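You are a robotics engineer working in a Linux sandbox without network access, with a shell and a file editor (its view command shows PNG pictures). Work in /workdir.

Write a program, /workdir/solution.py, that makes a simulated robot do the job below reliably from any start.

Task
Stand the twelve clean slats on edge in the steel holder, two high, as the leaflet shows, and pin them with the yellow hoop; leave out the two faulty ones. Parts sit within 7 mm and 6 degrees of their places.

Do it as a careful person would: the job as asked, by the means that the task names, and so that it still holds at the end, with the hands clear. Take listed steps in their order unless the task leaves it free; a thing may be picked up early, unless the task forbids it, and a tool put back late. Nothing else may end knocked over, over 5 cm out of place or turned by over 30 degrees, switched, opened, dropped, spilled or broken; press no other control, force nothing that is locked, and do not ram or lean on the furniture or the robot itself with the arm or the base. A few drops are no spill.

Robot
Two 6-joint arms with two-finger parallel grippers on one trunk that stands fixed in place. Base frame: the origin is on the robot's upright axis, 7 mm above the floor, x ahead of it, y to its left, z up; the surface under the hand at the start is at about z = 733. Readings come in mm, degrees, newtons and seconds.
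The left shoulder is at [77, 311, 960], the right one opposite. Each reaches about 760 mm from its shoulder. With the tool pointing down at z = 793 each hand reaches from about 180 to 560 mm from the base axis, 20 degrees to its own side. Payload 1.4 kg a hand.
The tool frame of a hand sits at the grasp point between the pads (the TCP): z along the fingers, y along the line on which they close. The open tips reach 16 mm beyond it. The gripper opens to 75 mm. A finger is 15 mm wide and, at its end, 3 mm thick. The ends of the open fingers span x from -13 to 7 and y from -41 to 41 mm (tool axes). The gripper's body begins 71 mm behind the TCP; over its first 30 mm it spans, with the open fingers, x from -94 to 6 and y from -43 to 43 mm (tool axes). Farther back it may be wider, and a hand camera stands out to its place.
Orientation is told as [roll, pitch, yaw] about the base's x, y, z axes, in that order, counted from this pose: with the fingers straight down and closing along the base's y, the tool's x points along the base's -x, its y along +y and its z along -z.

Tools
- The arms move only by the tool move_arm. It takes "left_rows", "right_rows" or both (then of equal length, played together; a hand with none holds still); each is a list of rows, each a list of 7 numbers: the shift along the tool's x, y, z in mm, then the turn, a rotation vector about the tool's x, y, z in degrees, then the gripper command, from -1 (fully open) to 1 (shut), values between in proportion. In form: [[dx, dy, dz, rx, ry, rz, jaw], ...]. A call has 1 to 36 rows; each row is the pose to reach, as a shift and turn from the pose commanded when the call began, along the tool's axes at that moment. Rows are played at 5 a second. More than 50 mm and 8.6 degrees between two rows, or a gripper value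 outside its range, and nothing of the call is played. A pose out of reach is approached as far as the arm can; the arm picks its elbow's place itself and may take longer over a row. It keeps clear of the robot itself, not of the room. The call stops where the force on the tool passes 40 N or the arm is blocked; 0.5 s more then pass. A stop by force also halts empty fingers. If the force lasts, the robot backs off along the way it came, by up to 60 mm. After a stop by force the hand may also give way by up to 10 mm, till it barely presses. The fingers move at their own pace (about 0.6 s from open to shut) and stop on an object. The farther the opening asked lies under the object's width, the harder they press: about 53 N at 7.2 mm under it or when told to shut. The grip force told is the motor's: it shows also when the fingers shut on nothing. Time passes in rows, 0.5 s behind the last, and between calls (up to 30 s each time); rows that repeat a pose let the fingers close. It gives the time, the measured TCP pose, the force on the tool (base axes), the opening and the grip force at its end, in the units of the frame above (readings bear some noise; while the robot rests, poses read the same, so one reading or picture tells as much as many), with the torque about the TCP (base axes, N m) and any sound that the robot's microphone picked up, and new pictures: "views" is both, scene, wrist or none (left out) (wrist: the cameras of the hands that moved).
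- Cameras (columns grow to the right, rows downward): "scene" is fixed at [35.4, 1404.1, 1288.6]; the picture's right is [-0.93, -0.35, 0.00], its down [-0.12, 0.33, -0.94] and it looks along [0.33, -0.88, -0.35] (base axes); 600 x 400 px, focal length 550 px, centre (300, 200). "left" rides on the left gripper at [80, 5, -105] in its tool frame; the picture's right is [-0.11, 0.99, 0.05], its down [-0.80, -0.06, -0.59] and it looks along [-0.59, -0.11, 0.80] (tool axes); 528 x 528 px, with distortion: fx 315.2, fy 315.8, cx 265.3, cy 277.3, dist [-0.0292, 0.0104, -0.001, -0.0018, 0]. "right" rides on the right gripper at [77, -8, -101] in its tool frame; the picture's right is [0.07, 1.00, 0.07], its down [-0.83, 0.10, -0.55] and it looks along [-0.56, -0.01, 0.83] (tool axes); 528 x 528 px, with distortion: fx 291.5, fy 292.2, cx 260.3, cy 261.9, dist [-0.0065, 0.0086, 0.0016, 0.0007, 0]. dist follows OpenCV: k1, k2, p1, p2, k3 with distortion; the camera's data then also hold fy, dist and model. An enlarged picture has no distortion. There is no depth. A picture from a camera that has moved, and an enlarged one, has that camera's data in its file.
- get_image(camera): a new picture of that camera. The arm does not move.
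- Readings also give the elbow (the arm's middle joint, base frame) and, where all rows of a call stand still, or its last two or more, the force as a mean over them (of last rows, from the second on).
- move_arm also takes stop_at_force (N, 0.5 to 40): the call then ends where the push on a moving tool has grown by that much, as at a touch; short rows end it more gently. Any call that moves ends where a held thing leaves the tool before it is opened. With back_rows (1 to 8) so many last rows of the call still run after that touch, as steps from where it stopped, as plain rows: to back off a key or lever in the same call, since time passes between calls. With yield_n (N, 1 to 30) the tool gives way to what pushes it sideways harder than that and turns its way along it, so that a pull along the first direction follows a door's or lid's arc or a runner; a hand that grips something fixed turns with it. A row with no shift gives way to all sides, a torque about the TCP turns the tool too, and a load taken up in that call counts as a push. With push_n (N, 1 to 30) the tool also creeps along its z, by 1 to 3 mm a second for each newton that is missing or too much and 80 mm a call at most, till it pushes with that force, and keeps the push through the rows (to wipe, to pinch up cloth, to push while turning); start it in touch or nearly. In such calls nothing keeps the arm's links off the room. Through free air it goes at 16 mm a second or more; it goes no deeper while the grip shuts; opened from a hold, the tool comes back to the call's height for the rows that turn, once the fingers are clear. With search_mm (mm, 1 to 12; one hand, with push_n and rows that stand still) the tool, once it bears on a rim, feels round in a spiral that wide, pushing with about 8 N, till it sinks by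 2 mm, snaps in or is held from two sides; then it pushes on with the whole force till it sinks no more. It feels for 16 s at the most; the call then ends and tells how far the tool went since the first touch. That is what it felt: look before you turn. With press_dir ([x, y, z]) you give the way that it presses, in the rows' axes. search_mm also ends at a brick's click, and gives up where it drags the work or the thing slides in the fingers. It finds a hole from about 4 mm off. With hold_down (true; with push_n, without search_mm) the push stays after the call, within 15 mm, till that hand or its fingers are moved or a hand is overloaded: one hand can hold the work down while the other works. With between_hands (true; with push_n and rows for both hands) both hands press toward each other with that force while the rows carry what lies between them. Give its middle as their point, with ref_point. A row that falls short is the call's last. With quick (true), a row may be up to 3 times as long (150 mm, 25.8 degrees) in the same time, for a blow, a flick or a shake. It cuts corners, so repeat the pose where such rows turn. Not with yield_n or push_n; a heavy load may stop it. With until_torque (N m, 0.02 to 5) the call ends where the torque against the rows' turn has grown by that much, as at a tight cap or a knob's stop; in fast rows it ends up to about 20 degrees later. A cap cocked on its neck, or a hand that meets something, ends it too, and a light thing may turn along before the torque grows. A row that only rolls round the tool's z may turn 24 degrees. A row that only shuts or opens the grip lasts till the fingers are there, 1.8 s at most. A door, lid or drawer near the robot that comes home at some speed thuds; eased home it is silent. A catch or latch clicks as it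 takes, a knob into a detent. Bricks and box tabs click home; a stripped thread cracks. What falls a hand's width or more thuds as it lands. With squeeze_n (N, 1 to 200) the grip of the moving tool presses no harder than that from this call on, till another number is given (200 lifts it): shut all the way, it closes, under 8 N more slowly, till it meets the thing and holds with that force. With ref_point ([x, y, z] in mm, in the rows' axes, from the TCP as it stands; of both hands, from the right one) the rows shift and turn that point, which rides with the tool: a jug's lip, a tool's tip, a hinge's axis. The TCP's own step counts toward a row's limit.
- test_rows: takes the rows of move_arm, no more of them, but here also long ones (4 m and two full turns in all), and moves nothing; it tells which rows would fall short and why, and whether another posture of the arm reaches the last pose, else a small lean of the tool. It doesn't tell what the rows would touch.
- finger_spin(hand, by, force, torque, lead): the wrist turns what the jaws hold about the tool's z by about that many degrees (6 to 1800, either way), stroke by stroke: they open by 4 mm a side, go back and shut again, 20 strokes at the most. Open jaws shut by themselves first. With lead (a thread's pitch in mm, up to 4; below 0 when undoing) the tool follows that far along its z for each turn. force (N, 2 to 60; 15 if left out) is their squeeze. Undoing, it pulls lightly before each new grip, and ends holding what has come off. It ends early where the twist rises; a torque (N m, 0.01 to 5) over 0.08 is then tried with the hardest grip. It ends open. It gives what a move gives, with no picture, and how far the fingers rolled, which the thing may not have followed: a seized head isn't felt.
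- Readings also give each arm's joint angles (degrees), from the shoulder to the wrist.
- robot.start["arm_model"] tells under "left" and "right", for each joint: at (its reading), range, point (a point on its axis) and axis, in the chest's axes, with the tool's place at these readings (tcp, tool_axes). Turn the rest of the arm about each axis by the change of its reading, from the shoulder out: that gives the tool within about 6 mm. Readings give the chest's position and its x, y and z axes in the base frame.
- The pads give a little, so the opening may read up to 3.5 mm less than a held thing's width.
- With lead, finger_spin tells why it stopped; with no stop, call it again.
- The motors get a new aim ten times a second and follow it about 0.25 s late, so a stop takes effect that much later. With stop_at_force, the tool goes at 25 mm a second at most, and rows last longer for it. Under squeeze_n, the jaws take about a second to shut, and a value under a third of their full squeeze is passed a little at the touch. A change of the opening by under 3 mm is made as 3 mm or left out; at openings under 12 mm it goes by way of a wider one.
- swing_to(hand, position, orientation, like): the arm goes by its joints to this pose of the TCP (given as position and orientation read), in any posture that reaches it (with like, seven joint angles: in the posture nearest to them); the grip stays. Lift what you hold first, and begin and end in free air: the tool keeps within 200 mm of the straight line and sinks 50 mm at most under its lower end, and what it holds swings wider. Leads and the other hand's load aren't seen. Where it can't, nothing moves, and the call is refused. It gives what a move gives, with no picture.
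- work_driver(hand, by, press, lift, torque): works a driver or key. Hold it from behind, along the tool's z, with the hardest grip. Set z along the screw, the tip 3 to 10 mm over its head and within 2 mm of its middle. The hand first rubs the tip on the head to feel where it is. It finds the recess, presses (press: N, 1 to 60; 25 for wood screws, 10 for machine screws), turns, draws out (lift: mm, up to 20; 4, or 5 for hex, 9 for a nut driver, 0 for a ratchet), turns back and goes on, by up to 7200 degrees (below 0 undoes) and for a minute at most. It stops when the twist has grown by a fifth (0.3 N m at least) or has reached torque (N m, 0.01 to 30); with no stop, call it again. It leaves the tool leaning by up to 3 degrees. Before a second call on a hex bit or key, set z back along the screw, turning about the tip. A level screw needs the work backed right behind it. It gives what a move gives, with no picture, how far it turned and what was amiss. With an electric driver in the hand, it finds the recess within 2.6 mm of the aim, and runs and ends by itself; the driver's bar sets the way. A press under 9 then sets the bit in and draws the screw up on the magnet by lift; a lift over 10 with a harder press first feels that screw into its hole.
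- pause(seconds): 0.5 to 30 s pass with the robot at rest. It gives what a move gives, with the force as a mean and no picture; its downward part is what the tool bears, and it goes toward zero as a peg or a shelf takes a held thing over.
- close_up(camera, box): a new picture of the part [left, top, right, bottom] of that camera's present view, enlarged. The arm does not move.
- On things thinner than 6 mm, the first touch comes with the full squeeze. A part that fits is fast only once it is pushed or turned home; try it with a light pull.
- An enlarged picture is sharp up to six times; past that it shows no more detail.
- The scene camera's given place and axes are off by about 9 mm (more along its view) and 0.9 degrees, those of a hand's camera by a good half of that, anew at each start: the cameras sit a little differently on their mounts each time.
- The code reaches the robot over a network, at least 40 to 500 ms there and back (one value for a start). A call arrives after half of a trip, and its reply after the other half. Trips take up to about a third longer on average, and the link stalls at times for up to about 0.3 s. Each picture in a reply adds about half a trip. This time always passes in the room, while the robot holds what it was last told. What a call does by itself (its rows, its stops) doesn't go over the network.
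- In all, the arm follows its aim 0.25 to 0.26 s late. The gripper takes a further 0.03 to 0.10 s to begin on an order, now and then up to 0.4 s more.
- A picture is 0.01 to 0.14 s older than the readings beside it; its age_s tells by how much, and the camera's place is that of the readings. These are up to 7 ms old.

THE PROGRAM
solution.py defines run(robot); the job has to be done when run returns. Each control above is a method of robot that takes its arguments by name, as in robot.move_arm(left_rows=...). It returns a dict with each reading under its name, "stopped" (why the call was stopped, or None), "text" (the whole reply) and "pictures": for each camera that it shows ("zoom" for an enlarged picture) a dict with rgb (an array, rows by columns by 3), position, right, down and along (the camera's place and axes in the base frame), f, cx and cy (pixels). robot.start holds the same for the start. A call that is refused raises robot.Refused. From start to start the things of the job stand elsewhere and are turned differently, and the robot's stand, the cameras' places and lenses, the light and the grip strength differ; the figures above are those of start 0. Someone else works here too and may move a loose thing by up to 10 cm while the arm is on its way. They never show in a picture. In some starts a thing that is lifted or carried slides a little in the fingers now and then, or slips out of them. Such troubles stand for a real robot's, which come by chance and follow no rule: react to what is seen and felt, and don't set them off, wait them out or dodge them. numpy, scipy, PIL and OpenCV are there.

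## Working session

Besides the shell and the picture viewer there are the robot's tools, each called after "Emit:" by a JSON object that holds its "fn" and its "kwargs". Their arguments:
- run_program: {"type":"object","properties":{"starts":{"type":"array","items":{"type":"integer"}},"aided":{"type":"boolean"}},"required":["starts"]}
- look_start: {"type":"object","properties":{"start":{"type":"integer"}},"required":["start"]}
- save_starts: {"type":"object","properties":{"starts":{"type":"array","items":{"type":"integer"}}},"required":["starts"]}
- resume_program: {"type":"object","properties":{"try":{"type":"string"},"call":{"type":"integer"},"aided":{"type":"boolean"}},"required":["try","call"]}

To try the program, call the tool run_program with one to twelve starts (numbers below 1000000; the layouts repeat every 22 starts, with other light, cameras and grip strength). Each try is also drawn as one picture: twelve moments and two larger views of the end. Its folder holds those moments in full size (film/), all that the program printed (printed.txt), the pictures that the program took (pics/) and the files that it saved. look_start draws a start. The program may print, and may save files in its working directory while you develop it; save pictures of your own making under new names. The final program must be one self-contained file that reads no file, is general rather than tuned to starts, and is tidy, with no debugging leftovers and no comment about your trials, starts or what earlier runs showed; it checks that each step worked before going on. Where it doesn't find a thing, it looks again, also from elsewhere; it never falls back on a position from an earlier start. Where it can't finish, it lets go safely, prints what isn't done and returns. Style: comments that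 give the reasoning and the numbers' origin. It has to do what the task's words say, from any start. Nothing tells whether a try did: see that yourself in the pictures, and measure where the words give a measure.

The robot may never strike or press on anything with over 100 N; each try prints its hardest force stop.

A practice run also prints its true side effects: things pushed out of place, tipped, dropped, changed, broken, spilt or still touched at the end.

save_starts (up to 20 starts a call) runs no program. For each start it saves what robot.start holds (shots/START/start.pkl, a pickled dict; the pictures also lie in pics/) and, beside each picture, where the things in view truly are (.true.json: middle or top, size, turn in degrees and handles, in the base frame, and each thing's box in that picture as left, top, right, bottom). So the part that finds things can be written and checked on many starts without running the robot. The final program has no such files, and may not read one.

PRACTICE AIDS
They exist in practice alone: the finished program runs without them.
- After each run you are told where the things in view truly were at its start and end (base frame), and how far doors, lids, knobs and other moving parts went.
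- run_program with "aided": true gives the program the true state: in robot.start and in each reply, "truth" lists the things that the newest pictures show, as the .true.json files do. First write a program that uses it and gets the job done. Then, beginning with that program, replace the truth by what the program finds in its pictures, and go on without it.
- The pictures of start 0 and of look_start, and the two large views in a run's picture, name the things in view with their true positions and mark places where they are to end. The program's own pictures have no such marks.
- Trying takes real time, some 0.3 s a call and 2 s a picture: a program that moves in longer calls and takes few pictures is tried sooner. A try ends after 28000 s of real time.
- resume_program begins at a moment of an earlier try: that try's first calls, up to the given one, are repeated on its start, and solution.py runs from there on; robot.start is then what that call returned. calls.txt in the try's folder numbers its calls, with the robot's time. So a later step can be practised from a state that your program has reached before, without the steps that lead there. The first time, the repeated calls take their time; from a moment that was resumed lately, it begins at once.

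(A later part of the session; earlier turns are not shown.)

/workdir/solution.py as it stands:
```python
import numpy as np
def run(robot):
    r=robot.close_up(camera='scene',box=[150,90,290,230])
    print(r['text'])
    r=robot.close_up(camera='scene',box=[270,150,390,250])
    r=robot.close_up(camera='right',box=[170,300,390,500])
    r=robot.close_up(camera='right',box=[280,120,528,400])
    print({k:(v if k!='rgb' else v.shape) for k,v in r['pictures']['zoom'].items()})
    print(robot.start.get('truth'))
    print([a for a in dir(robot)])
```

```bash
mkdir -p /workdir/dev; cd /workdir; cat > dev/kin.py <<'E'
import numpy as np, cv2, pickle, time
from scipy.spatial.transform import Rotation as Rot
R0=np.diag([-1.,1.,-1.])
def rv(v): return cv2.Rodrigues(np.asarray(v,float))[0]
def logr(R): return Rot.from_matrix(R).as_rotvec()
def rpy(o): return Rot.from_euler('xyz',o,degrees=True).as_matrix()@R0
def to_rpy(R): return Rot.from_matrix(R@R0).as_euler('xyz',degrees=True)
def T_(R,p):
    T=np.eye(4);T[:3,:3]=R;T[:3,3]=p;return T
def inv(T): return T_(T[:3,:3].T,-T[:3,:3].T@T[:3,3])
J6=[0,1,3,4,5,6]
class Kin:
    def __init__(s,start,h):
        m=start['arm_model'][h]
        s.at=np.radians(m['at'])[J6]; s.rng=np.radians(m['range'])[J6]
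        A=np.array(start['chest axes']).T; c=np.array(start['chest position'])
        s.pt=np.array(m['point'])[J6]@A.T+c; s.ax=np.array(m['axis'])[J6]@A.T
        s.ax/=np.linalg.norm(s.ax,axis=1)[:,None]
        s.T0=T_(Rot.from_matrix(A@np.array(m['tool_axes']).T).as_matrix(),A@m['tcp']+c)
    def fk(s,q,full=False):
        R=np.eye(3);t=np.zeros(3);P=[];A=[]
        for i in range(6):
            P.append(R@s.pt[i]+t);A.append(R@s.ax[i])
            Ri=rv(s.ax[i]*(q[i]-s.at[i]))
            t=t+R@(s.pt[i]-Ri@s.pt[i]);R=R@Ri
        T=T_(R,t)@s.T0
        return (T,np.array(P),np.array(A)) if full else T
    def ik(s,T,q=None):
        q=(s.at if q is None else q).copy()
        for _ in range(60):
            F,P,A=s.fk(q,True)
            e=np.r_[T[:3,3]-F[:3,3],200*logr(T[:3,:3]@F[:3,:3].T)]
            if np.linalg.norm(e)<.05:break
            J=np.vstack([np.cross(A,F[:3,3]-P).T,200*A.T])
            d=J.T@np.linalg.solve(J@J.T+25*np.eye(6),e)
            q=np.clip(q+d*min(1,.4/np.abs(d).max()),s.rng[:,0],s.rng[:,1])
        return q,np.linalg.norm(e)
def q_of(r,h): return np.radians(r[h+'_joint angles'])[J6]
def pose_of(r,h): return T_(rpy(r[h+'_orientation']),r[h+'_position'])
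class Rig:
    def __init__(s,robot):
        s.robot=robot;s.r=robot.start;s.log=[('start',{},robot.start,None)]
        s.cmd={h:pose_of(s.r,h) for h in('left','right')};s.jaw={'left':-1,'right':-1}
    def call(s,name,**k):
        r=getattr(s.robot,name)(**k)
        if 'left_position' in r:s.r=r
        s.log.append((name,k,r,{h:T.copy() for h,T in s.cmd.items()}))
        if r.get('stopped'):print('STOP',r['stopped'])
        return r
    def move(s,goals,step=40,turn=8,hold=0,**k):
        D={h:inv(s.cmd[h])@T for h,T in goals.items()}
        n=int(np.ceil(max(max(np.linalg.norm(d[:3,3])/step,np.degrees(np.linalg.norm(logr(d[:3,:3])))/turn,1) for d in D.values())))
        for h,d in D.items():
            v=np.r_[d[:3,3],np.degrees(logr(d[:3,:3]))]
            k[h+'_rows']=[[*map(float,v*min(1,(i+1)/n)),s.jaw[h]] for i in range(n+hold)]
            s.cmd[h]=goals[h]
        return s.call('move_arm',**k)
    def save(s): pickle.dump(s.log,open('log.pkl','wb'))
def P(x,y,z,r=0,p=0,w=0): return T_(rpy([r,p,w]),[x,y,z])
E
cat > dev/e1.py <<'E'
def run(robot):
    g=Rig(robot)
    np.set_printoptions(precision=1,suppress=True,linewidth=200)
    def go(h,*a,views='wrist'):
        t=time.time()
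        r=g.move({h:P(*a)},views=views,hold=2)
        print(h,a,np.array(r[h+'_position'])-a[:3],r[h+'_orientation'],r[h+'_joint angles'],r[h+'_wrist_force'],r['time'],round(time.time()-t,1))
        return r
    r=go('right',430,-50,1080,0,-50,0)
    print(r['text'])
    g.call('close_up',camera='right',box=[110,0,410,300])
    for a in [(430,-30,1000,0,0,0),(400,-20,930,0,0,0),(480,-20,930,0,0,0),(430,-120,950,25,0,0),(420,-140,880,45,0,0),(300,-20,950,0,-25,0),(430,-80,960,0,0,70),(430,-110,900,0,-20,85),
              (400,-350,1020,0,0,0),(500,-350,1020,0,-15,0),(400,-450,1000,0,0,-40),(400,-300,1000,-25,0,0),(300,-400,1000,0,0,0)]:
        go('right',*a)
    for a in [(430,60,1020,0,0,0),(400,30,950,0,0,0),(480,30,950,0,0,0),(430,200,980,-25,0,0),(430,260,920,-45,0,0),(300,50,950,0,-25,0),(430,130,980,0,0,-70),(430,220,950,0,-20,-85),
              (450,350,1020,0,0,0),(550,350,1020,0,-15,0),(450,450,1000,0,0,40),(450,300,1000,25,0,0),(300,400,1000,0,0,0)]:
        go('left',*a)
    g.save()
E
cat dev/kin.py dev/e1.py > solution.py
```

```text
(no output)
```

Emit:
{"fn": "run_program", "kwargs": {"starts": [0], "aided": true}}

```text
start 0: the program ran to its end; ended at 57 s after 28 calls; force stops 0; side effects: none; picture: runs/005_start0/film.png
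truly, at the start (base frame, mm): clean slat middle [461.0, 176.0, 742.0], turned -7.0 degrees; clean slat middle [492.0, 266.0, 742.0], turned 3.0 degrees; clean slat middle [518.0, 409.0, 742.0], turned -7.0 degrees; clean slat middle [572.0, 521.0, 742.0], turned 2.0 degrees; clean slat middle [533.0, 618.0, 742.0], turned 1.0 degrees; clean slat middle [414.0, -125.0, 742.0], turned -5.0 degrees; clean slat middle [357.0, -212.0, 742.0], turned 7.0 degrees; clean slat middle [356.0, -304.0, 742.0], turned -3.0 degrees; clean slat middle [390.0, -490.0, 742.0], turned -24.0 degrees; clean slat middle [319.0, -574.0, 742.0], turned -15.0 degrees; clean slat middle [697.0, 283.0, 742.0], turned -93.0 degrees; clean slat middle [631.0, -150.0, 742.0], turned 79.0 degrees; yellow keeper hoop middle [444.0, 128.0, 816.0], turned -99.0 degrees; blue-grey slat middle [474.0, 351.0, 742.0], turned -8.0 degrees; knot-ridden slat middle [382.0, -380.0, 742.0], turned -9.0 degrees
truly, at the end (base frame, mm): clean slat middle [461.0, 176.0, 742.0], turned -7.0 degrees; clean slat middle [492.0, 266.0, 742.0], turned 3.0 degrees; clean slat middle [518.0, 409.0, 742.0], turned -7.0 degrees; clean slat middle [572.0, 521.0, 742.0], turned 2.0 degrees; clean slat middle [533.0, 618.0, 742.0], turned 1.0 degrees; clean slat middle [414.0, -125.0, 742.0], turned -5.0 degrees; clean slat middle [357.0, -212.0, 742.0], turned 7.0 degrees; clean slat middle [356.0, -304.0, 742.0], turned -3.0 degrees; clean slat middle [390.0, -490.0, 742.0], turned -24.0 degrees; clean slat middle [319.0, -574.0, 742.0], turned -15.0 degrees; clean slat middle [697.0, 283.0, 742.0], turned -93.0 degrees; clean slat middle [631.0, -150.0, 742.0], turned 79.0 degrees; yellow keeper hoop middle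 [444.0, 128.0, 816.0], turned -99.0 degrees; knot-ridden slat middle [382.0, -380.0, 742.0], turned -9.0 degrees; blue-grey slat middle [474.0, 351.0, 742.0], turned -8.0 degrees
 12.3] [0.2, -20.0, 0.8] [-10.9, 3.3, 0.0, 89.1, 68.0, 85.8, -11.0] [-3.5, 0.7, -2.8] 21.5 1.8
right (500, -350, 1020, 0, -15, 0) [-35.7 -12.9  46.1] [0.0, -34.2, 0.0] [-10.2, 10.8, 0.0, 76.7, 58.7, 84.3, -8.5] [-5.5, 0.3, -4.4] 23.2 1.1
right (400, -450, 1000, 0, 0, -40) [-14.   -8.   17.7] [12.9, -16.1, -41.3] [-31.6, 13.1, 0.0, 81.8, 67.1, 79.9, 9.4] [-0.9, 1.6, -0.7] 25.5 1.4
right (400, -300, 1000, -25, 0, 0) [-15.5 -11.7  14.5] [-24.2, -20.7, -0.1] [10.2, 5.5, 0.0, 93.6, 64.9, 117.4, 10.9] [-0.7, -1.3, -0.5] 27.8 1.4
right (300, -400, 1000, 0, 0, 0) [ -6.2 -12.9 -21.4] [-0.4, -20.2, -0.1] [-27.1, -11.1, 0.0, 114.6, 58.2, 81.4, -25.5] [2.0, -0.7, 0.3] 29.7 1.2
left (430, 60, 1020, 0, 0, 0) [-60.7 144.8  -4.4] [0.2, -0.5, -0.2] [15.3, 21.6, 0.0, 70.5, 87.5, 90.4, 15.1] [-0.5, -0.5, -0.8] 32.2 1.5
left (400, 30, 950, 0, 0, 0) [-60.1 144.4  -9.9] [0.4, 0.1, -0.1] [21.4, 17.3, 0.0, 93.7, 69.3, 90.3, 21.3] [4.9, -1.6, 0.2] 33.9 1.1
left (480, 30, 950, 0, 0, 0) [-64.1 145.8  -8.8] [0.2, -0.6, 0.4] [17.4, 33.1, 0.0, 70.5, 75.9, 90.4, 17.7] [-6.8, 2.0, -2.8] 35.4 1.1
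left (430, 200, 980, -25, 0, 0) [-64.4 144.   -7.4] [-24.2, 0.0, 0.5] [-17.9, 23.3, 0.0, 81.6, 82.8, 67.0, -18.9] [-6.7, -3.8, -2.8] 37.5 1.3
left (430, 260, 920, -45, 0, 0) [-63.1 131.6   7.4] [-39.4, -0.5, 0.3] [-29.4, 37.3, 0.0, 76.7, 87.4, 56.1, -35.9] [-7.6, -5.0, -1.3] 38.9 1.0
left (300, 50, 950, 0, -25, 0) [-58.4 129.1 -17.5] [5.0, -25.3, -2.4] [41.7, -19.9, 0.0, 132.0, 51.0, 109.7, 37.5] [-0.7, 4.1, -1.7] 41.4 1.5
left (430, 130, 980, 0, 0, -70) [-63.6 125.2  -7.9] [2.2, 3.9, -69.4] [17.1, 13.8, 0.0, 91.6, 75.2, 94.4, -52.3] [-4.4, 0.3, -2.0] 44.5 1.8
left (430, 220, 950, 0, -20, -85) [-58.7 129.6   3.8] [1.8, -14.7, -84.8] [-9.1, 8.2, 0.0, 100.4, 70.5, 75.3, -93.5] [-0.8, -0.3, 1.3] 46.4 1.3
left (450, 350, 1020, 0, 0, 0) [-65.7 103.9   1.1] [3.4, -2.7, -11.6] [-21.0, 25.6, 0.0, 63.3, 87.1, 91.4, -32.5] [-5.2, -2.5, -3.8] 49.2 1.6
left (550, 350, 1020, 0, -15, 0) [-72.4  87.2   5.8] [3.6, -16.2, -11.8] [-17.3, 36.6, 0.0, 44.6, 82.8, 85.4, -27.9] [-7.7, -2.4, -4.9] 50.9 1.2
left (450, 450, 1000, 0, 0, 40) [-0.9 37.  18.4] [1.5, -12.6, 4.9] [-24.8, 39.9, 0.0, 40.5, 87.3, 87.1, -19.5] [-2.4, -0.3, -0.1] 52.2 1.0
left (450, 300, 1000, 25, 0, 0) [-81.8  62.3  -8.4] [33.1, -8.2, -34.6] [5.4, -5.3, 0.0, 113.5, 47.7, 114.8, -32.1] [3.6, 0.0, 1.2] 54.5 1.4
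left (300, 400, 1000, 0, 0, 0) [  0.  127.9 -15.9] [9.3, -8.0, -34.5] [-38.7, 5.1, 0.0, 98.2, 65.5, 85.2, -72.1] [-4.3, -3.5, -2.8] 56.6 1.3
```

```bash
cd /workdir; head -c 2600 runs/005_start0/printed.txt; ls runs/005_start0; cat > dev/mont.py <<'E'
import sys,glob,cv2,numpy as np,os
def mont(files,out,cols=4,size=400):
    ims=[]
    for f in files:
        im=cv2.imread(f) if isinstance(f,str) else f
        k=size/max(im.shape[:2]);im=cv2.resize(im,None,fx=k,fy=k,interpolation=cv2.INTER_AREA if k<1 else cv2.INTER_CUBIC)
        c=np.zeros((size,size,3),np.uint8);c[:im.shape[0],:im.shape[1]]=im[:size,:size]
        if isinstance(f,str):cv2.putText(c,os.path.basename(f)[:-4],(3,size-6),0,.5,(0,255,255),1)
        ims.append(c)
    while len(ims)%cols:ims.append(ims[0]*0)
    cv2.imwrite(out,np.vstack([np.hstack(ims[i:i+cols]) for i in range(0,len(ims),cols)]))
if __name__=='__main__':
    mont(sys.argv[3:],'/workdir/m.png',int(sys.argv[1]),int(sys.argv[2]))
E
python3 - <<'E'
import pickle
L=pickle.load(open('runs/005_start0/log.pkl','rb'))
for i,(n,k,r,c) in enumerate(L):
    print(i,[l for l in r['text'].split('\n') if not l.startswith(('left_','right_','time','chest'))])
print(L[1][2].keys())
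E
python3 dev/mont.py 4 440 runs/005_start0/pics/00[1-9]*.png runs/005_start0/pics/01[0-2]*.png
```

```text
right (430, -50, 1080, 0, -50, 0) [-2.5 -4.8  0.8] [0.4, -49.6, -0.6] [42.3, 11.1, 0.0, 79.1, 48.9, 120.9, 31.0] [-1.3, -1.2, 0.8] 2.4 1.6
time: 2.4
left_position: [261.7, 466.4, 1006.7]
left_orientation: [0.7, 0.0, 0.3]
left_wrist_force: [0.3, -0.1, 0.8]
left_mean force: [0.25, -0.07, 0.07]
left_wrist_torque: [-0.01, -0.02, 0.01]
left_opening: 74.9
left_finger_force: 0.0
left_joint angles: [-33.8, 5.3, 0.0, 93.0, 81.3, 90.6, -33.5]
left_elbow: [96.9, 325.1, 1222.9]
right_position: [427.5, -54.8, 1080.8]
right_orientation: [0.4, -49.6, -0.6]
right_wrist_force: [-1.3, -1.2, 0.8]
right_mean force: [-0.25, -1.04, 0.8]
right_wrist_torque: [0.02, 0.05, -0.02]
right_opening: 74.9
right_finger_force: 0.0
right_joint angles: [42.3, 11.1, 0.0, 79.1, 48.9, 120.9, 31.0]
right_elbow: [112.0, -251.9, 1219.0]
right joints allow a turn about the tool's z of: [90.0, -150.0]
chest position: [0.1, -0.1, 959.9]
chest axes: [[1.0, 0.0, 0.0], [0.0, 1.0, 0.0], [0.0, 0.0, 1.0]]
right (430, -30, 1000, 0, 0, 0) [-2.2 -7.8 35.3] [-0.1, -20.3, 0.4] [36.7, 41.6, 0.0, 33.7, 88.1, 101.9, 34.6] [-7.4, -6.4, -6.3] 4.3 1.1
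right (400, -20, 930, 0, 0, 0) [ 26.4 -14.5  19.6] [-0.8, -19.0, 0.0] [37.1, 35.4, 0.0, 64.4, 65.3, 102.0, 35.7] [5.6, 4.0, 1.8] 5.8 1.0
right (480, -20, 930, 0, 0, 0) [  4.4 -10.4  56.3] [1.0, -21.4, -0.5] [33.4, 57.6, 0.0, 16.1, 87.7, 100.9, 31.9] [-3.2, -1.7, 0.2] 7.0 1.0
right (430, -120, 950, 25, 0, 0) [ 0.4 -7.1 26.1] [24.8, -19.1, -0.2] [15.9, 16.2, 0.0, 90.6, 48.1, 71.3, 16.0] [4.6, 1.5, 2.8] 9.0 1.2
right (420, -140, 880, 45, 0, 0) [25.2 -6.4 35.4] [44.9, -20.5, 0.1] [5.4, 22.8, 0.0, 103.1, 29.0, 47.2, 6.7] [1.4, 1.0, 1.9] 10.7 1.2
right (300, -20, 950, 0, -25, 0) [  4.3 -10.6 -18.3] [0.5, -44.7, 0.1] [59.3, 3.7, 0.0, 117.8, 31.2, 126.8, 49.7] [-0.9, -4.9, -1.4] 13.2 1.4
right (430, -80, 960, 0, 0, 70) [-5.9 -8.8 27.5] [-19.3, -7.2, 71.1] [38.2, 25.8, 0.0, 73.0, 64.7, 102.3, -33.5] [-5.2, -4.2, -3.7] 16.3 1.6
right (430, -110, 900, 0, -20, 85) [16.1 -8.3 25.2] [-20.5, -20.2, 92.3] [26.9, 15.3, 0.0, 102.7, 34.6, 81.5, -59.6] [4.2, 3.0, 1.2] 18.2 1.2
right (400, -350, 1020, 0, 0, 0) [-22.7  -7.5  12.3] [0.2, -20.0, 0.8] [-10.9, 3.3, 0.0, 89.1, 68.0, 85.8, -11.0] [-3.5, 0.7, -2.8] 21.5 1.8
right (500, -350, 1020, 0, -15, 0) [-35.7 -12.9  46.1] [0.0, -34.2, 0.0] [-10.2, 10.8, 0.0, 76.7, 58.7, 84.3, -8.5] [-5.5, 0.3, -4.4] 23.2 1.1
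right (400, -450, 1000, 0, 0, -40) [-14.   -8.   17.7] [12.9, -16.1, -41.3] [-31.6, 13.1, 0.0, 81.8, 67.1, 79.9, 9.4] [-0.9, 1.6, -0.7] 25.5 1.4
right (400, -300, 1000, -25, 0, 0) [-15.5 -11.7  14.5] [-24.2, -20.7, -0.1] [10.2, 5.5, 0.0calls.txt
film
film.png
log.pkl
pics
printed.txt
solution.py
0 []
1 ["right joints allow a turn about the tool's z of: [90.0, -150.0]"]
2 ['1.76 times; it has an f, cx and cy of its own']
3 ['right hand out of reach, approached as far as the arm can: row 5 (row 5: joint 4 at its end (1 is at the shoulder); short by 9.0 mm and 5.0 degrees)', "right joints allow a turn about the tool's z of: [80.0, 0.0]"]
4 ["right joints allow a turn about the tool's z of: [80.0, -160.0]"]
5 ['right hand out of reach, approached as far as the arm can: row 2 (row 2: joint 4 at its end (1 is at the shoulder); short by 18.0 mm and 0.0 degrees)', "right joints allow a turn about the tool's z of: [80.0, 0.0]"]
6 ["right joints allow a turn about the tool's z of: [100.0, -140.0]"]
7 ["right joints allow a turn about the tool's z of: [110.0, -130.0]"]
8 ["right joints allow a turn about the tool's z of: [60.0, -180.0]"]
9 ["right joints allow a turn about the tool's z of: [160.0, -80.0]"]
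10 ["right joints allow a turn about the tool's z of: [180.0, -50.0]"]
11 ["right joints allow a turn about the tool's z of: [130.0, -110.0]"]
12 ["right joints allow a turn about the tool's z of: [130.0, -110.0]"]
13 ["right joints allow a turn about the tool's z of: [110.0, -130.0]"]
14 ["right joints allow a turn about the tool's z of: [110.0, -130.0]"]
15 ["right joints allow a turn about the tool's z of: [150.0, -90.0]"]
16 ['left hand out of reach, approached as far as the arm can: row 8 (row 8: joint 4 at its end (1 is at the shoulder); short by 13.0 mm and 0.0 degrees)', "left joints allow a turn about the tool's z of: [140.0, -100.0]"]
17 ["left joints allow a turn about the tool's z of: [150.0, -100.0]"]
18 ["left joints allow a turn about the tool's z of: [140.0, -100.0]"]
19 ["left joints allow a turn about the tool's z of: [100.0, -140.0]"]
20 ['left hand out of reach, approached as far as the arm can: row 3 (row 3: joint 4 at its end (1 is at the shoulder); short by 19.0 mm and 5.0 degrees)', "left joints allow a turn about the tool's z of: [80.0, -160.0]"]
21 ["left joints allow a turn about the tool's z of: [170.0, -80.0]"]
22 ["left joints allow a turn about the tool's z of: [60.0, -180.0]"]
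23 ["left joints allow a turn about the tool's z of: [20.0, -220.0]"]
24 ['left hand out of reach, approached as far as the arm can: row 10 (row 10: joint 4 at its end (1 is at the shoulder); short by 7.0 mm and 3.0 degrees)', "left joints allow a turn about the tool's z of: [80.0, -10.0]"]
25 ["left joints allow a turn about the tool's z of: [90.0, -150.0]"]
26 ['left hand out of reach, approached as far as the arm can: row 3 (row 3: joint 4 at its end (1 is at the shoulder); short by 12.0 mm and 4.0 degrees)', "left joints allow a turn about the tool's z of: [100.0, -140.0]"]
27 ["left joints allow a turn about the tool's z of: [80.0, -160.0]"]
28 ["left joints allow a turn about the tool's z of: [40.0, -200.0]"]
dict_keys(['stopped', 'text', 'time', 'left_position', 'left_orientation', 'left_wrist_force', 'left_mean force', 'left_wrist_torque', 'left_opening', 'left_finger_force', 'left_joint angles', 'left_elbow', 'right_position', 'right_orientation', 'right_wrist_force', 'right_mean force', 'right_wrist_torque', 'right_opening', 'right_finger_force', 'right_joint angles', 'right_elbow', "right joints allow a turn about the tool's z of", 'chest position', 'chest axes', 'truth', 'pictures'])
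```

View /workdir/m.png

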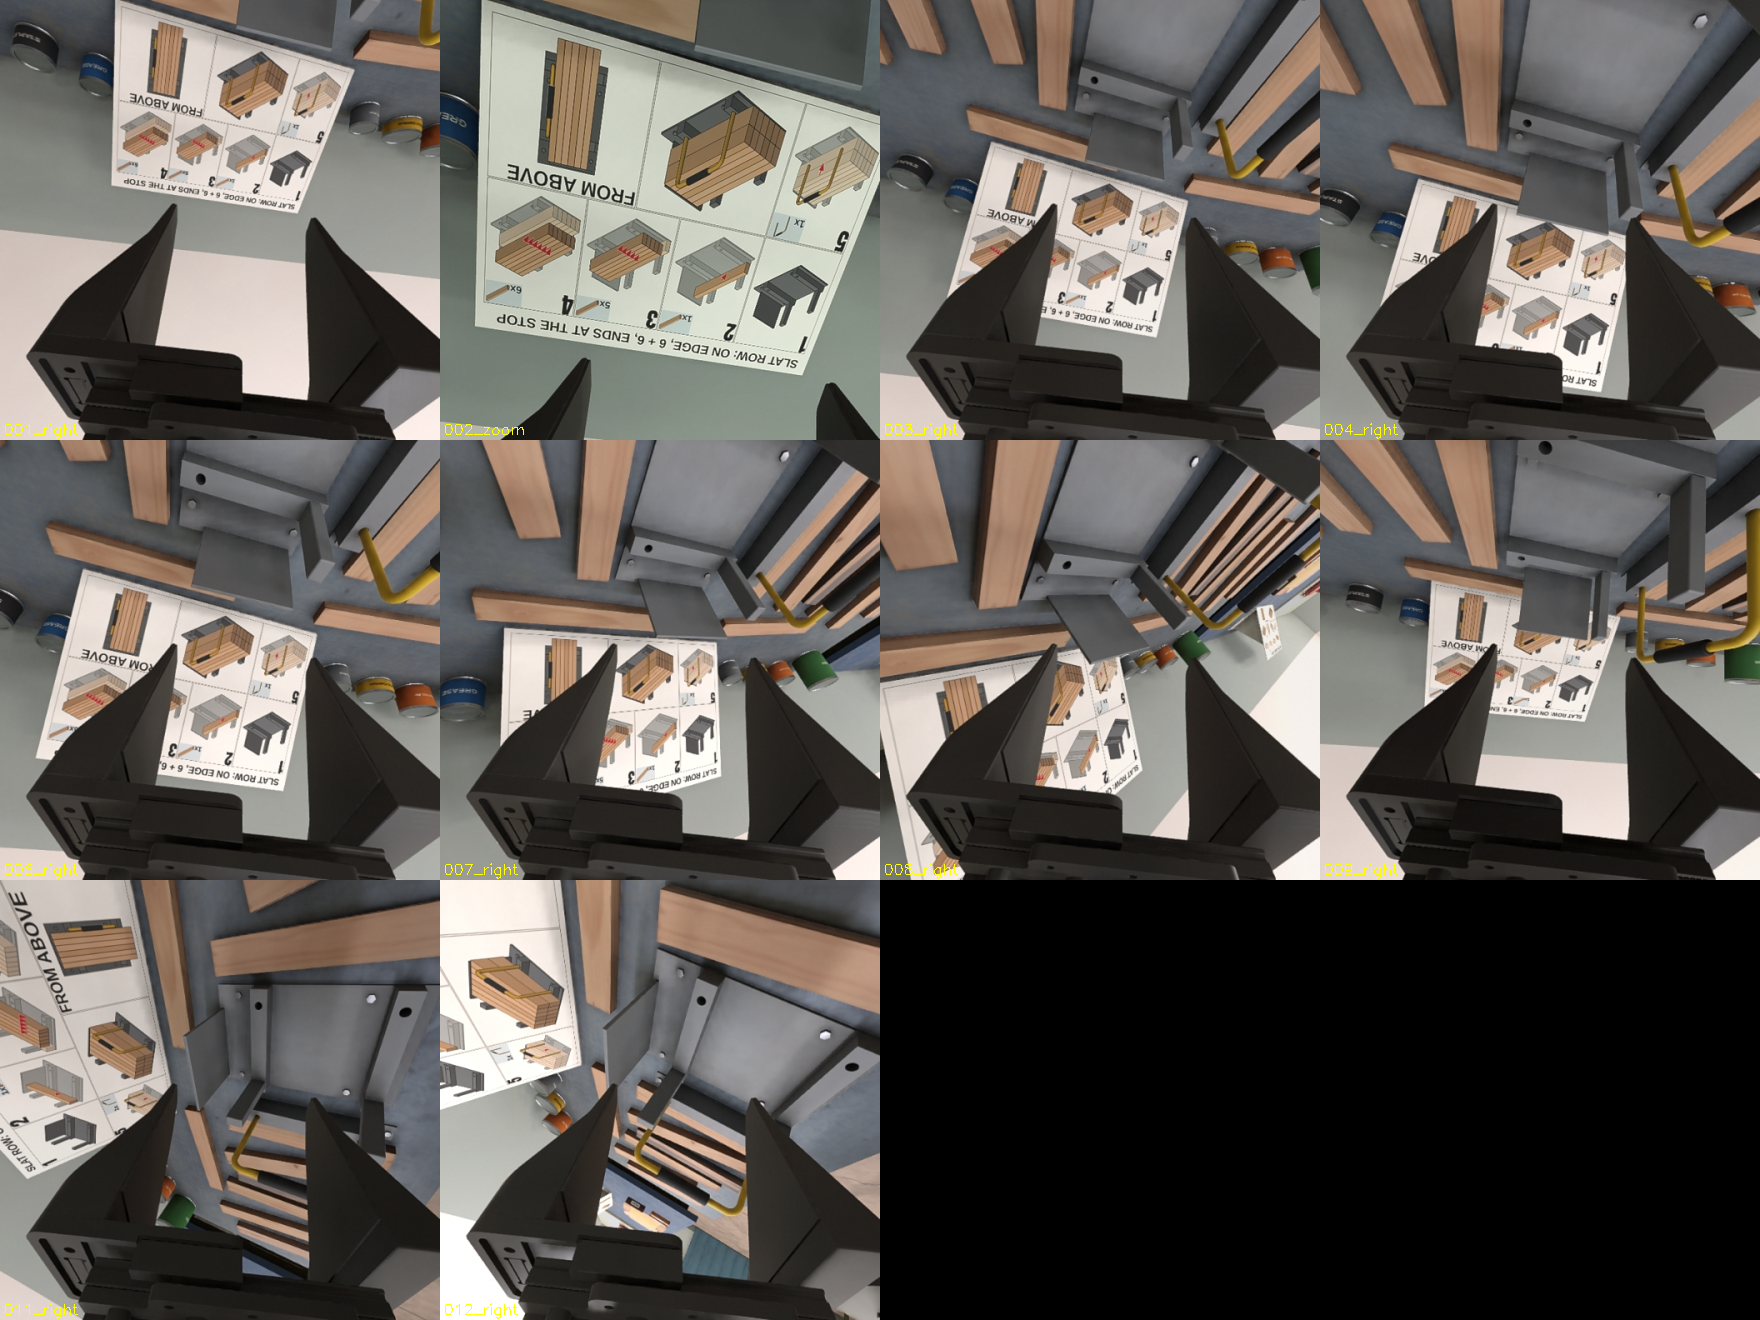

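```bash
cd /workdir; cat > dev/a1.py <<'E'
from kin import *
np.set_printoptions(precision=1,suppress=True,linewidth=200)
L=pickle.load(open('../runs/005_start0/log.pkl','rb'))
st=L[0][2]
K={h:Kin(st,h) for h in('left','right')}
for n,k,r,c in L[1::3]:
    if 'left_position' not in r: continue
    for h in K:
        if h+'_rows' in k:
            D=inv(K[h].fk(q_of(r,h)))@pose_of(r,h)
            p=r['pictures'][h];C=inv(pose_of(r,h))@T_(np.c_[p['right'],p['down'],p['along']],p['position'])
            print(h,D[:3,3],np.degrees(logr(D[:3,:3])),C[:3,3],np.degrees(logr(C[:3,:3])))
k=K['right']
for h in K:
  T,Pp,A=K[h].fk(np.radians([0,0,90,0,90,0]),True);print(T,Pp,A)
for pitch in (0,-10,-20,-30):
  out=[]
  for z in (745,800,850,900,950,1000,1050):
    q=None;last=0
    for r in range(300,900,10):
        q,e=k.ik(P(60+r,-300,z,0,pitch,0),q)
        if e>1:break
        last=r;lq=np.degrees(q)
    out.append((z,last,int(lq[2]),int(lq[3])))
  print(pitch,out)
E
cd dev; python3 a1.py; cd ..; python3 -c "
import cv2
a=cv2.imread('runs/005_start0/pics/002_zoom.png')[::-1,::-1]
cv2.imwrite('m.png',cv2.resize(a,None,fx=2,fy=2,interpolation=cv2.INTER_CUBIC))"
```

```text
right [ 0.2 -0.1 -0.2] [-0. -0. -0.] [  76.9   -7.  -101.7] [-24.1 -28.   82.1]
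right [ 0.1  0.3 -0.2] [-0.  0. -0.] [  77.2   -7.4 -101.3] [-24.2 -28.1  82.2]
right [ 0.2  0.1 -0.1] [-0.  -0.1  0. ] [  77.    -7.1 -101.5] [-24.2 -28.   82.1]
right [-0.1  0.4  0.3] [-0.1  0.  -0. ] [  77.1   -7.3 -101.4] [-24.  -27.9  82.2]
right [ 0.5 -0.1 -0.3] [ 0.  -0.   0.1] [  76.8   -7.5 -101.4] [-24.2 -28.   82.2]
left [-0.   0.   0.1] [ 0.1 -0.   0. ] [  79.9    4.3 -104.7] [-24.9 -32.6  92.1]
left [-0.2 -0.3 -0.2] [ 0.  -0.   0.1] [  79.9    4.3 -104.4] [-24.9 -32.6  92.1]
left [-0.3  0.   0.1] [0.  0.1 0.1] [  80.3    4.4 -104.3] [-25.1 -32.6  92.1]
left [-0.2 -0.4  0.1] [0.1 0.  0.1] [  79.9    4.5 -104.4] [-25.  -32.7  92.1]
left [-0.1  0.2 -0.4] [-0.  -0.1 -0. ] [  80.3    4.4 -104.6] [-25.  -32.6  92.1]
[[   0.    -0.     1.   565.3]
 [  -0.     1.     0.   300.1]
 [  -1.    -0.     0.  1239.9]
 [   0.     0.     0.     1. ]] [[  60.   299.9  919. ]
 [  80.   299.9  959.9]
 [  80.   299.9 1223.9]
 [ 325.   300.  1283.9]
 [ 399.   300.  1323.4]
 [ 434.3  300.  1283.9]] [[ 0.  0. -1.]
 [-0.  1.  0.]
 [-0.  1.  0.]
 [-0.  1.  0.]
 [-0. -0.  1.]
 [-1. -0. -0.]]
[[  -0.    -0.     1.   565.4]
 [   0.     1.     0.  -300. ]
 [  -1.     0.    -0.  1239.8]
 [   0.     0.     0.     1. ]] [[  60.2 -300.1  919. ]
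 [  80.2 -300.1  959.9]
 [  80.2 -300.  1223.9]
 [ 325.2 -300.  1283.8]
 [ 399.1 -300.  1323.3]
 [ 434.4 -300.  1283.8]] [[ 0.  0.  1.]
 [-0.  1.  0.]
 [-0.  1. -0.]
 [-0.  1. -0.]
 [-0. -0. -1.]
 [ 1.  0. -0.]]
0 [(745, 490, 23, 74), (800, 480, 31, 76), (850, 470, 30, 82), (900, 450, 35, 85), (950, 410, 49, 85), (1000, 350, 64, 87), (1050, 0, 64, 87)]
-10 [(745, 530, 28, 62), (800, 520, 33, 65), (850, 510, 32, 72), (900, 500, 20, 83), (950, 470, 33, 83), (1000, 430, 42, 86), (1050, 360, 58, 87)]
-20 [(745, 570, 32, 49), (800, 570, 20, 61), (850, 560, 18, 68), (900, 540, 28, 69), (950, 520, 24, 77), (1000, 490, 27, 82), (1050, 450, 30, 88)]
-30 [(745, 610, 34, 37), (800, 610, 27, 47), (850, 600, 28, 52), (900, 590, 13, 65), (950, 570, 13, 71), (1000, 540, 23, 72), (1050, 500, 30, 76)]
```

View /workdir/m.png

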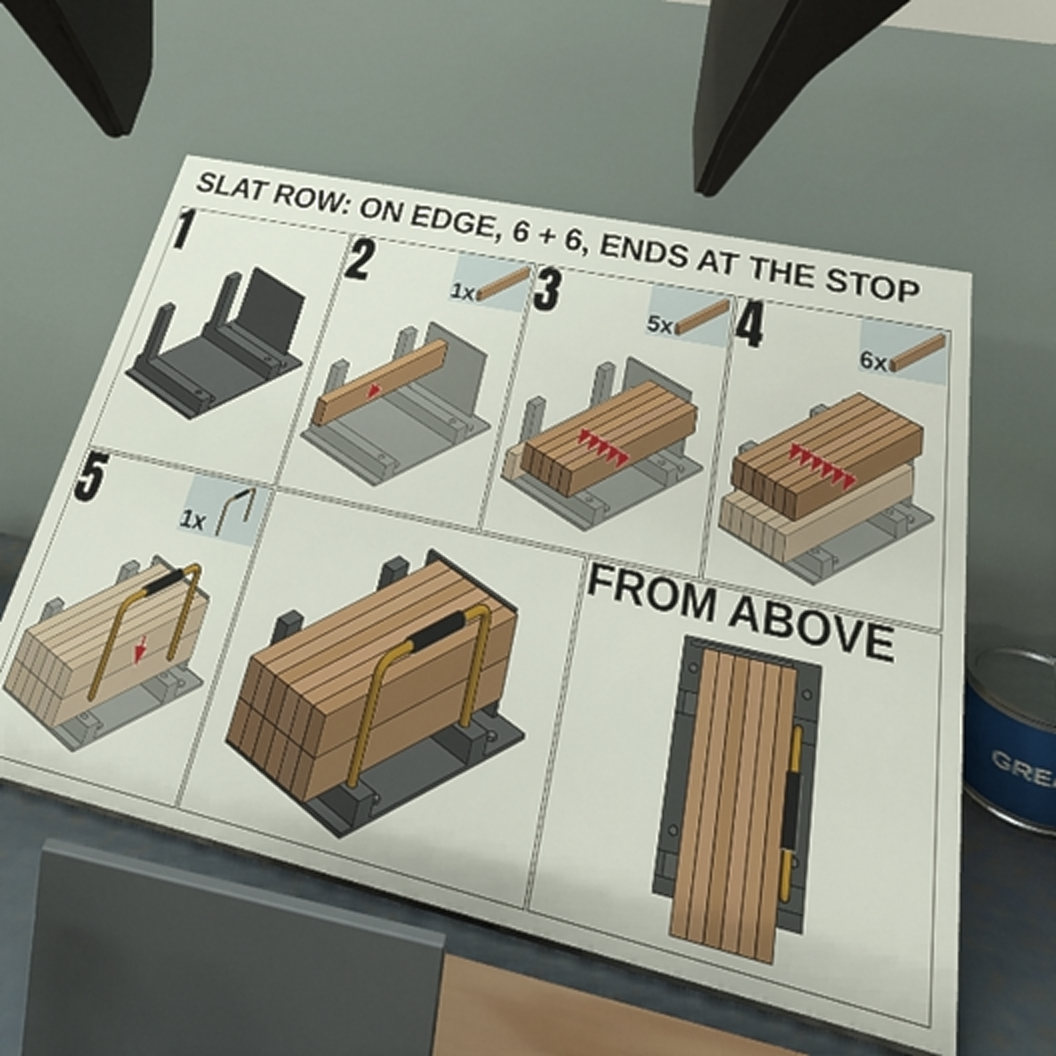

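```bash
cd /workdir; ls runs/005_start0/pics/*.png | xargs -n1 basename | tr '\n' ' '; python3 dev/mont.py 6 320 $(ls runs/005_start0/pics/*.png | tail -18)
```

```text
000_left.png 000_right.png 000_scene.png 001_right.png 002_zoom.png 003_right.png 004_right.png 006_right.png 007_right.png 008_right.png 009_right.png 011_right.png 012_right.png 014_right.png 015_right.png 017_right.png 018_right.png 019_right.png 021_left.png 022_left.png 023_left.png 025_left.png 026_left.png 027_left.png 029_left.png 030_left.png 032_left.png 033_left.png 034_left.png 036_left.png 037_left.png 
```

View /workdir/m.png

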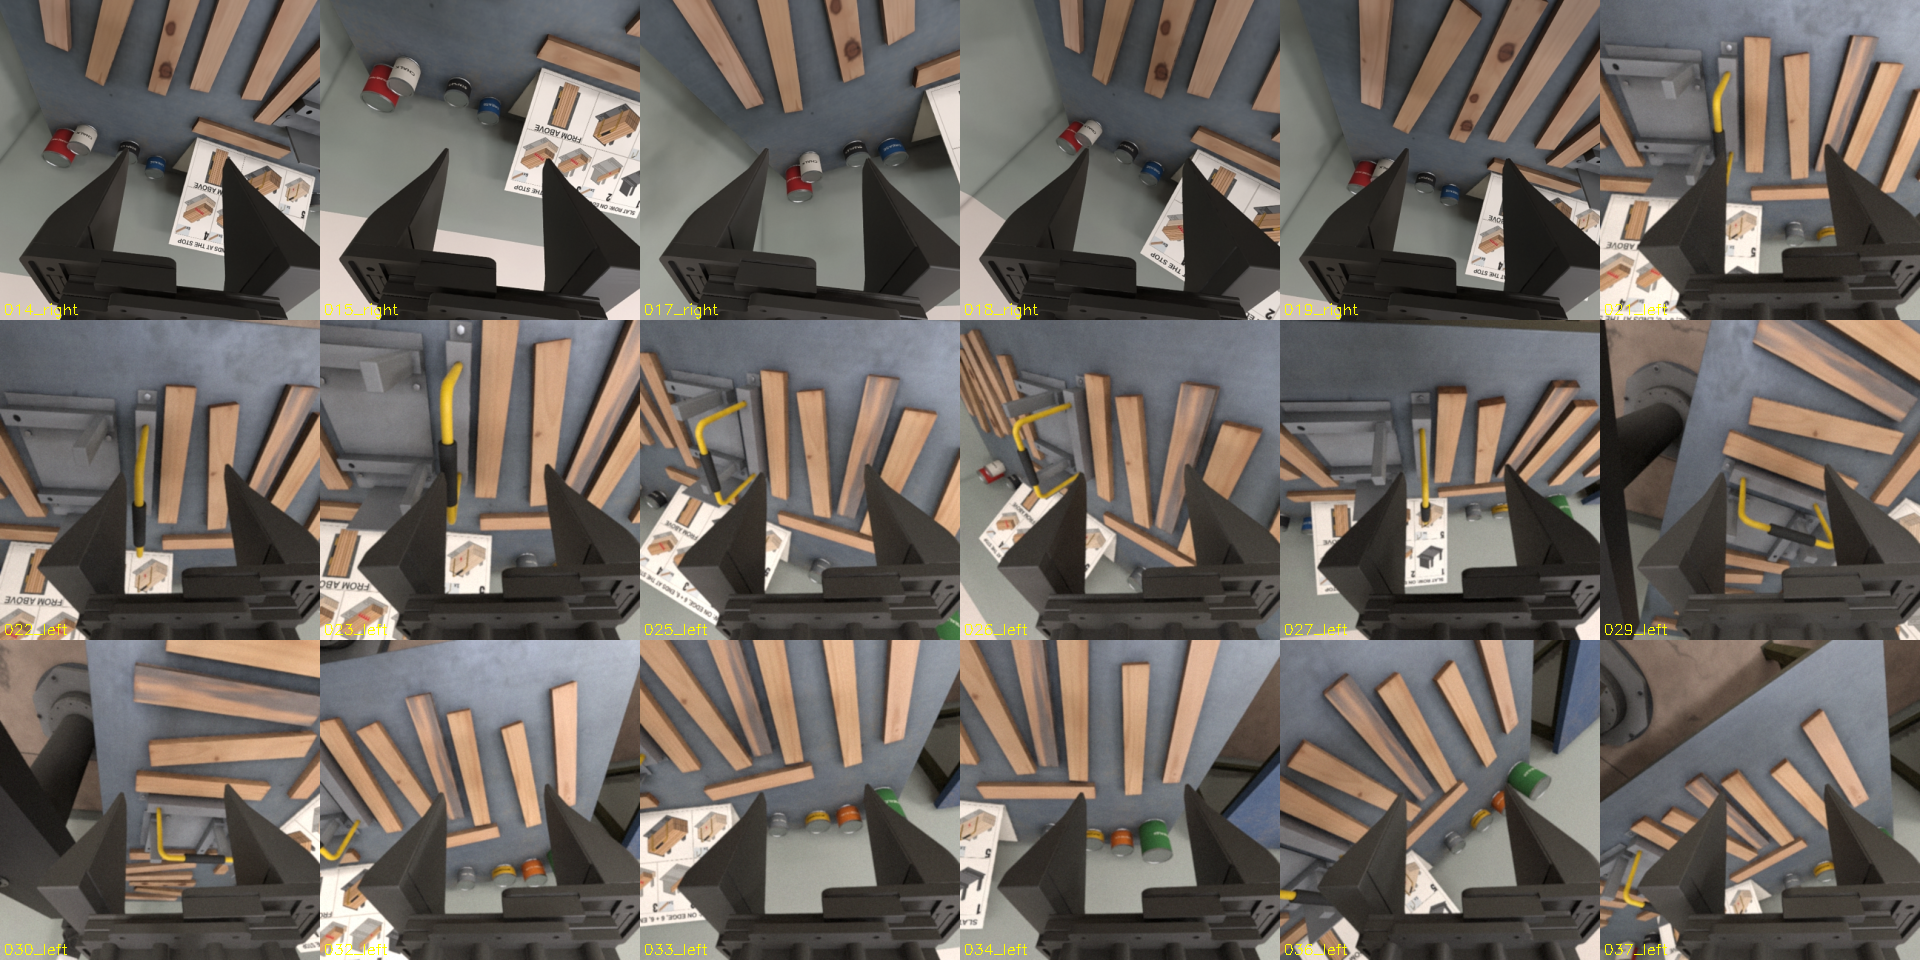

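```bash
cd /workdir; cat > dev/vis0.py <<'E'
from kin import *
from mont import mont
from scipy.optimize import least_squares
from scipy import ndimage
np.set_printoptions(precision=2,suppress=True,linewidth=200)
def camT(p): return T_(Rot.from_matrix(np.c_[p['right'],p['down'],p['along']]).as_matrix(),p['position'])
def proj(p,T,X):
    c=(X-T[:3,3])@T[:3,:3];z=np.maximum(c[...,2],1);x=c[...,0]/z;y=c[...,1]/z
    k1,k2,p1,p2,k3=p.get('dist',np.zeros(5));r2=np.minimum(x*x+y*y,4);k=1+r2*(k1+r2*(k2+r2*k3))
    xd=x*k+2*p1*x*y+p2*(r2+2*x*x);yd=y*k+p1*(r2+2*y*y)+2*p2*x*y
    return np.stack([p['f']*xd+p['cx']-.5,p.get('fy',p['f'])*yd+p['cy']-.5],-1)
def box_edges(T,size):
    E=[];h=np.array(size)/2
    for a in range(3):
        b,c=(a+1)%3,(a+2)%3
        for sb in(-1,1):
            for sc in(-1,1):
                p=np.zeros((2,3));p[:,a]=[-h[a],h[a]];p[:,b]=sb*h[b];p[:,c]=sc*h[c]
                E.append(p@T[:3,:3].T+T[:3,3])
    return E
def draw(im,p,T,edges,col=(0,255,0),k=1):
    for e in edges:
        X=e[0]+np.linspace(0,1,12)[:,None]*(e[1]-e[0])
        X=X[((X-T[:3,3])@T[:3,2])>20]
        if len(X)<2:continue
        u=(proj(p,T,X)+.5)*k-.5
        cv2.polylines(im,[np.clip(u*16,-1e6,1e6).astype(np.int32)],False,col,1,cv2.LINE_AA,4)
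def slatT(t): return T_(rv([0,0,np.radians(t['yaw'])]),t['centre'])
E
cat > dev/a2.py <<'E'
from vis0 import *
L=pickle.load(open('../runs/005_start0/log.pkl','rb'))
tr=L[0][2]['truth']
E=sum([box_edges(slatT(t),t['size']) for t in tr if 'slat' in t['name']],[])
ims=[]
for i in (0,3,7,9,13,17,22,27):
    for c,p in L[i][2]['pictures'].items():
        if c=='scene':continue
        im=p['rgb'][...,::-1].copy();draw(im,p,camT(p),E);ims.append(im)
mont(ims[:8],'../m.png',4,400)
E
cd dev; python3 a2.py
```

```text
(no output)
```

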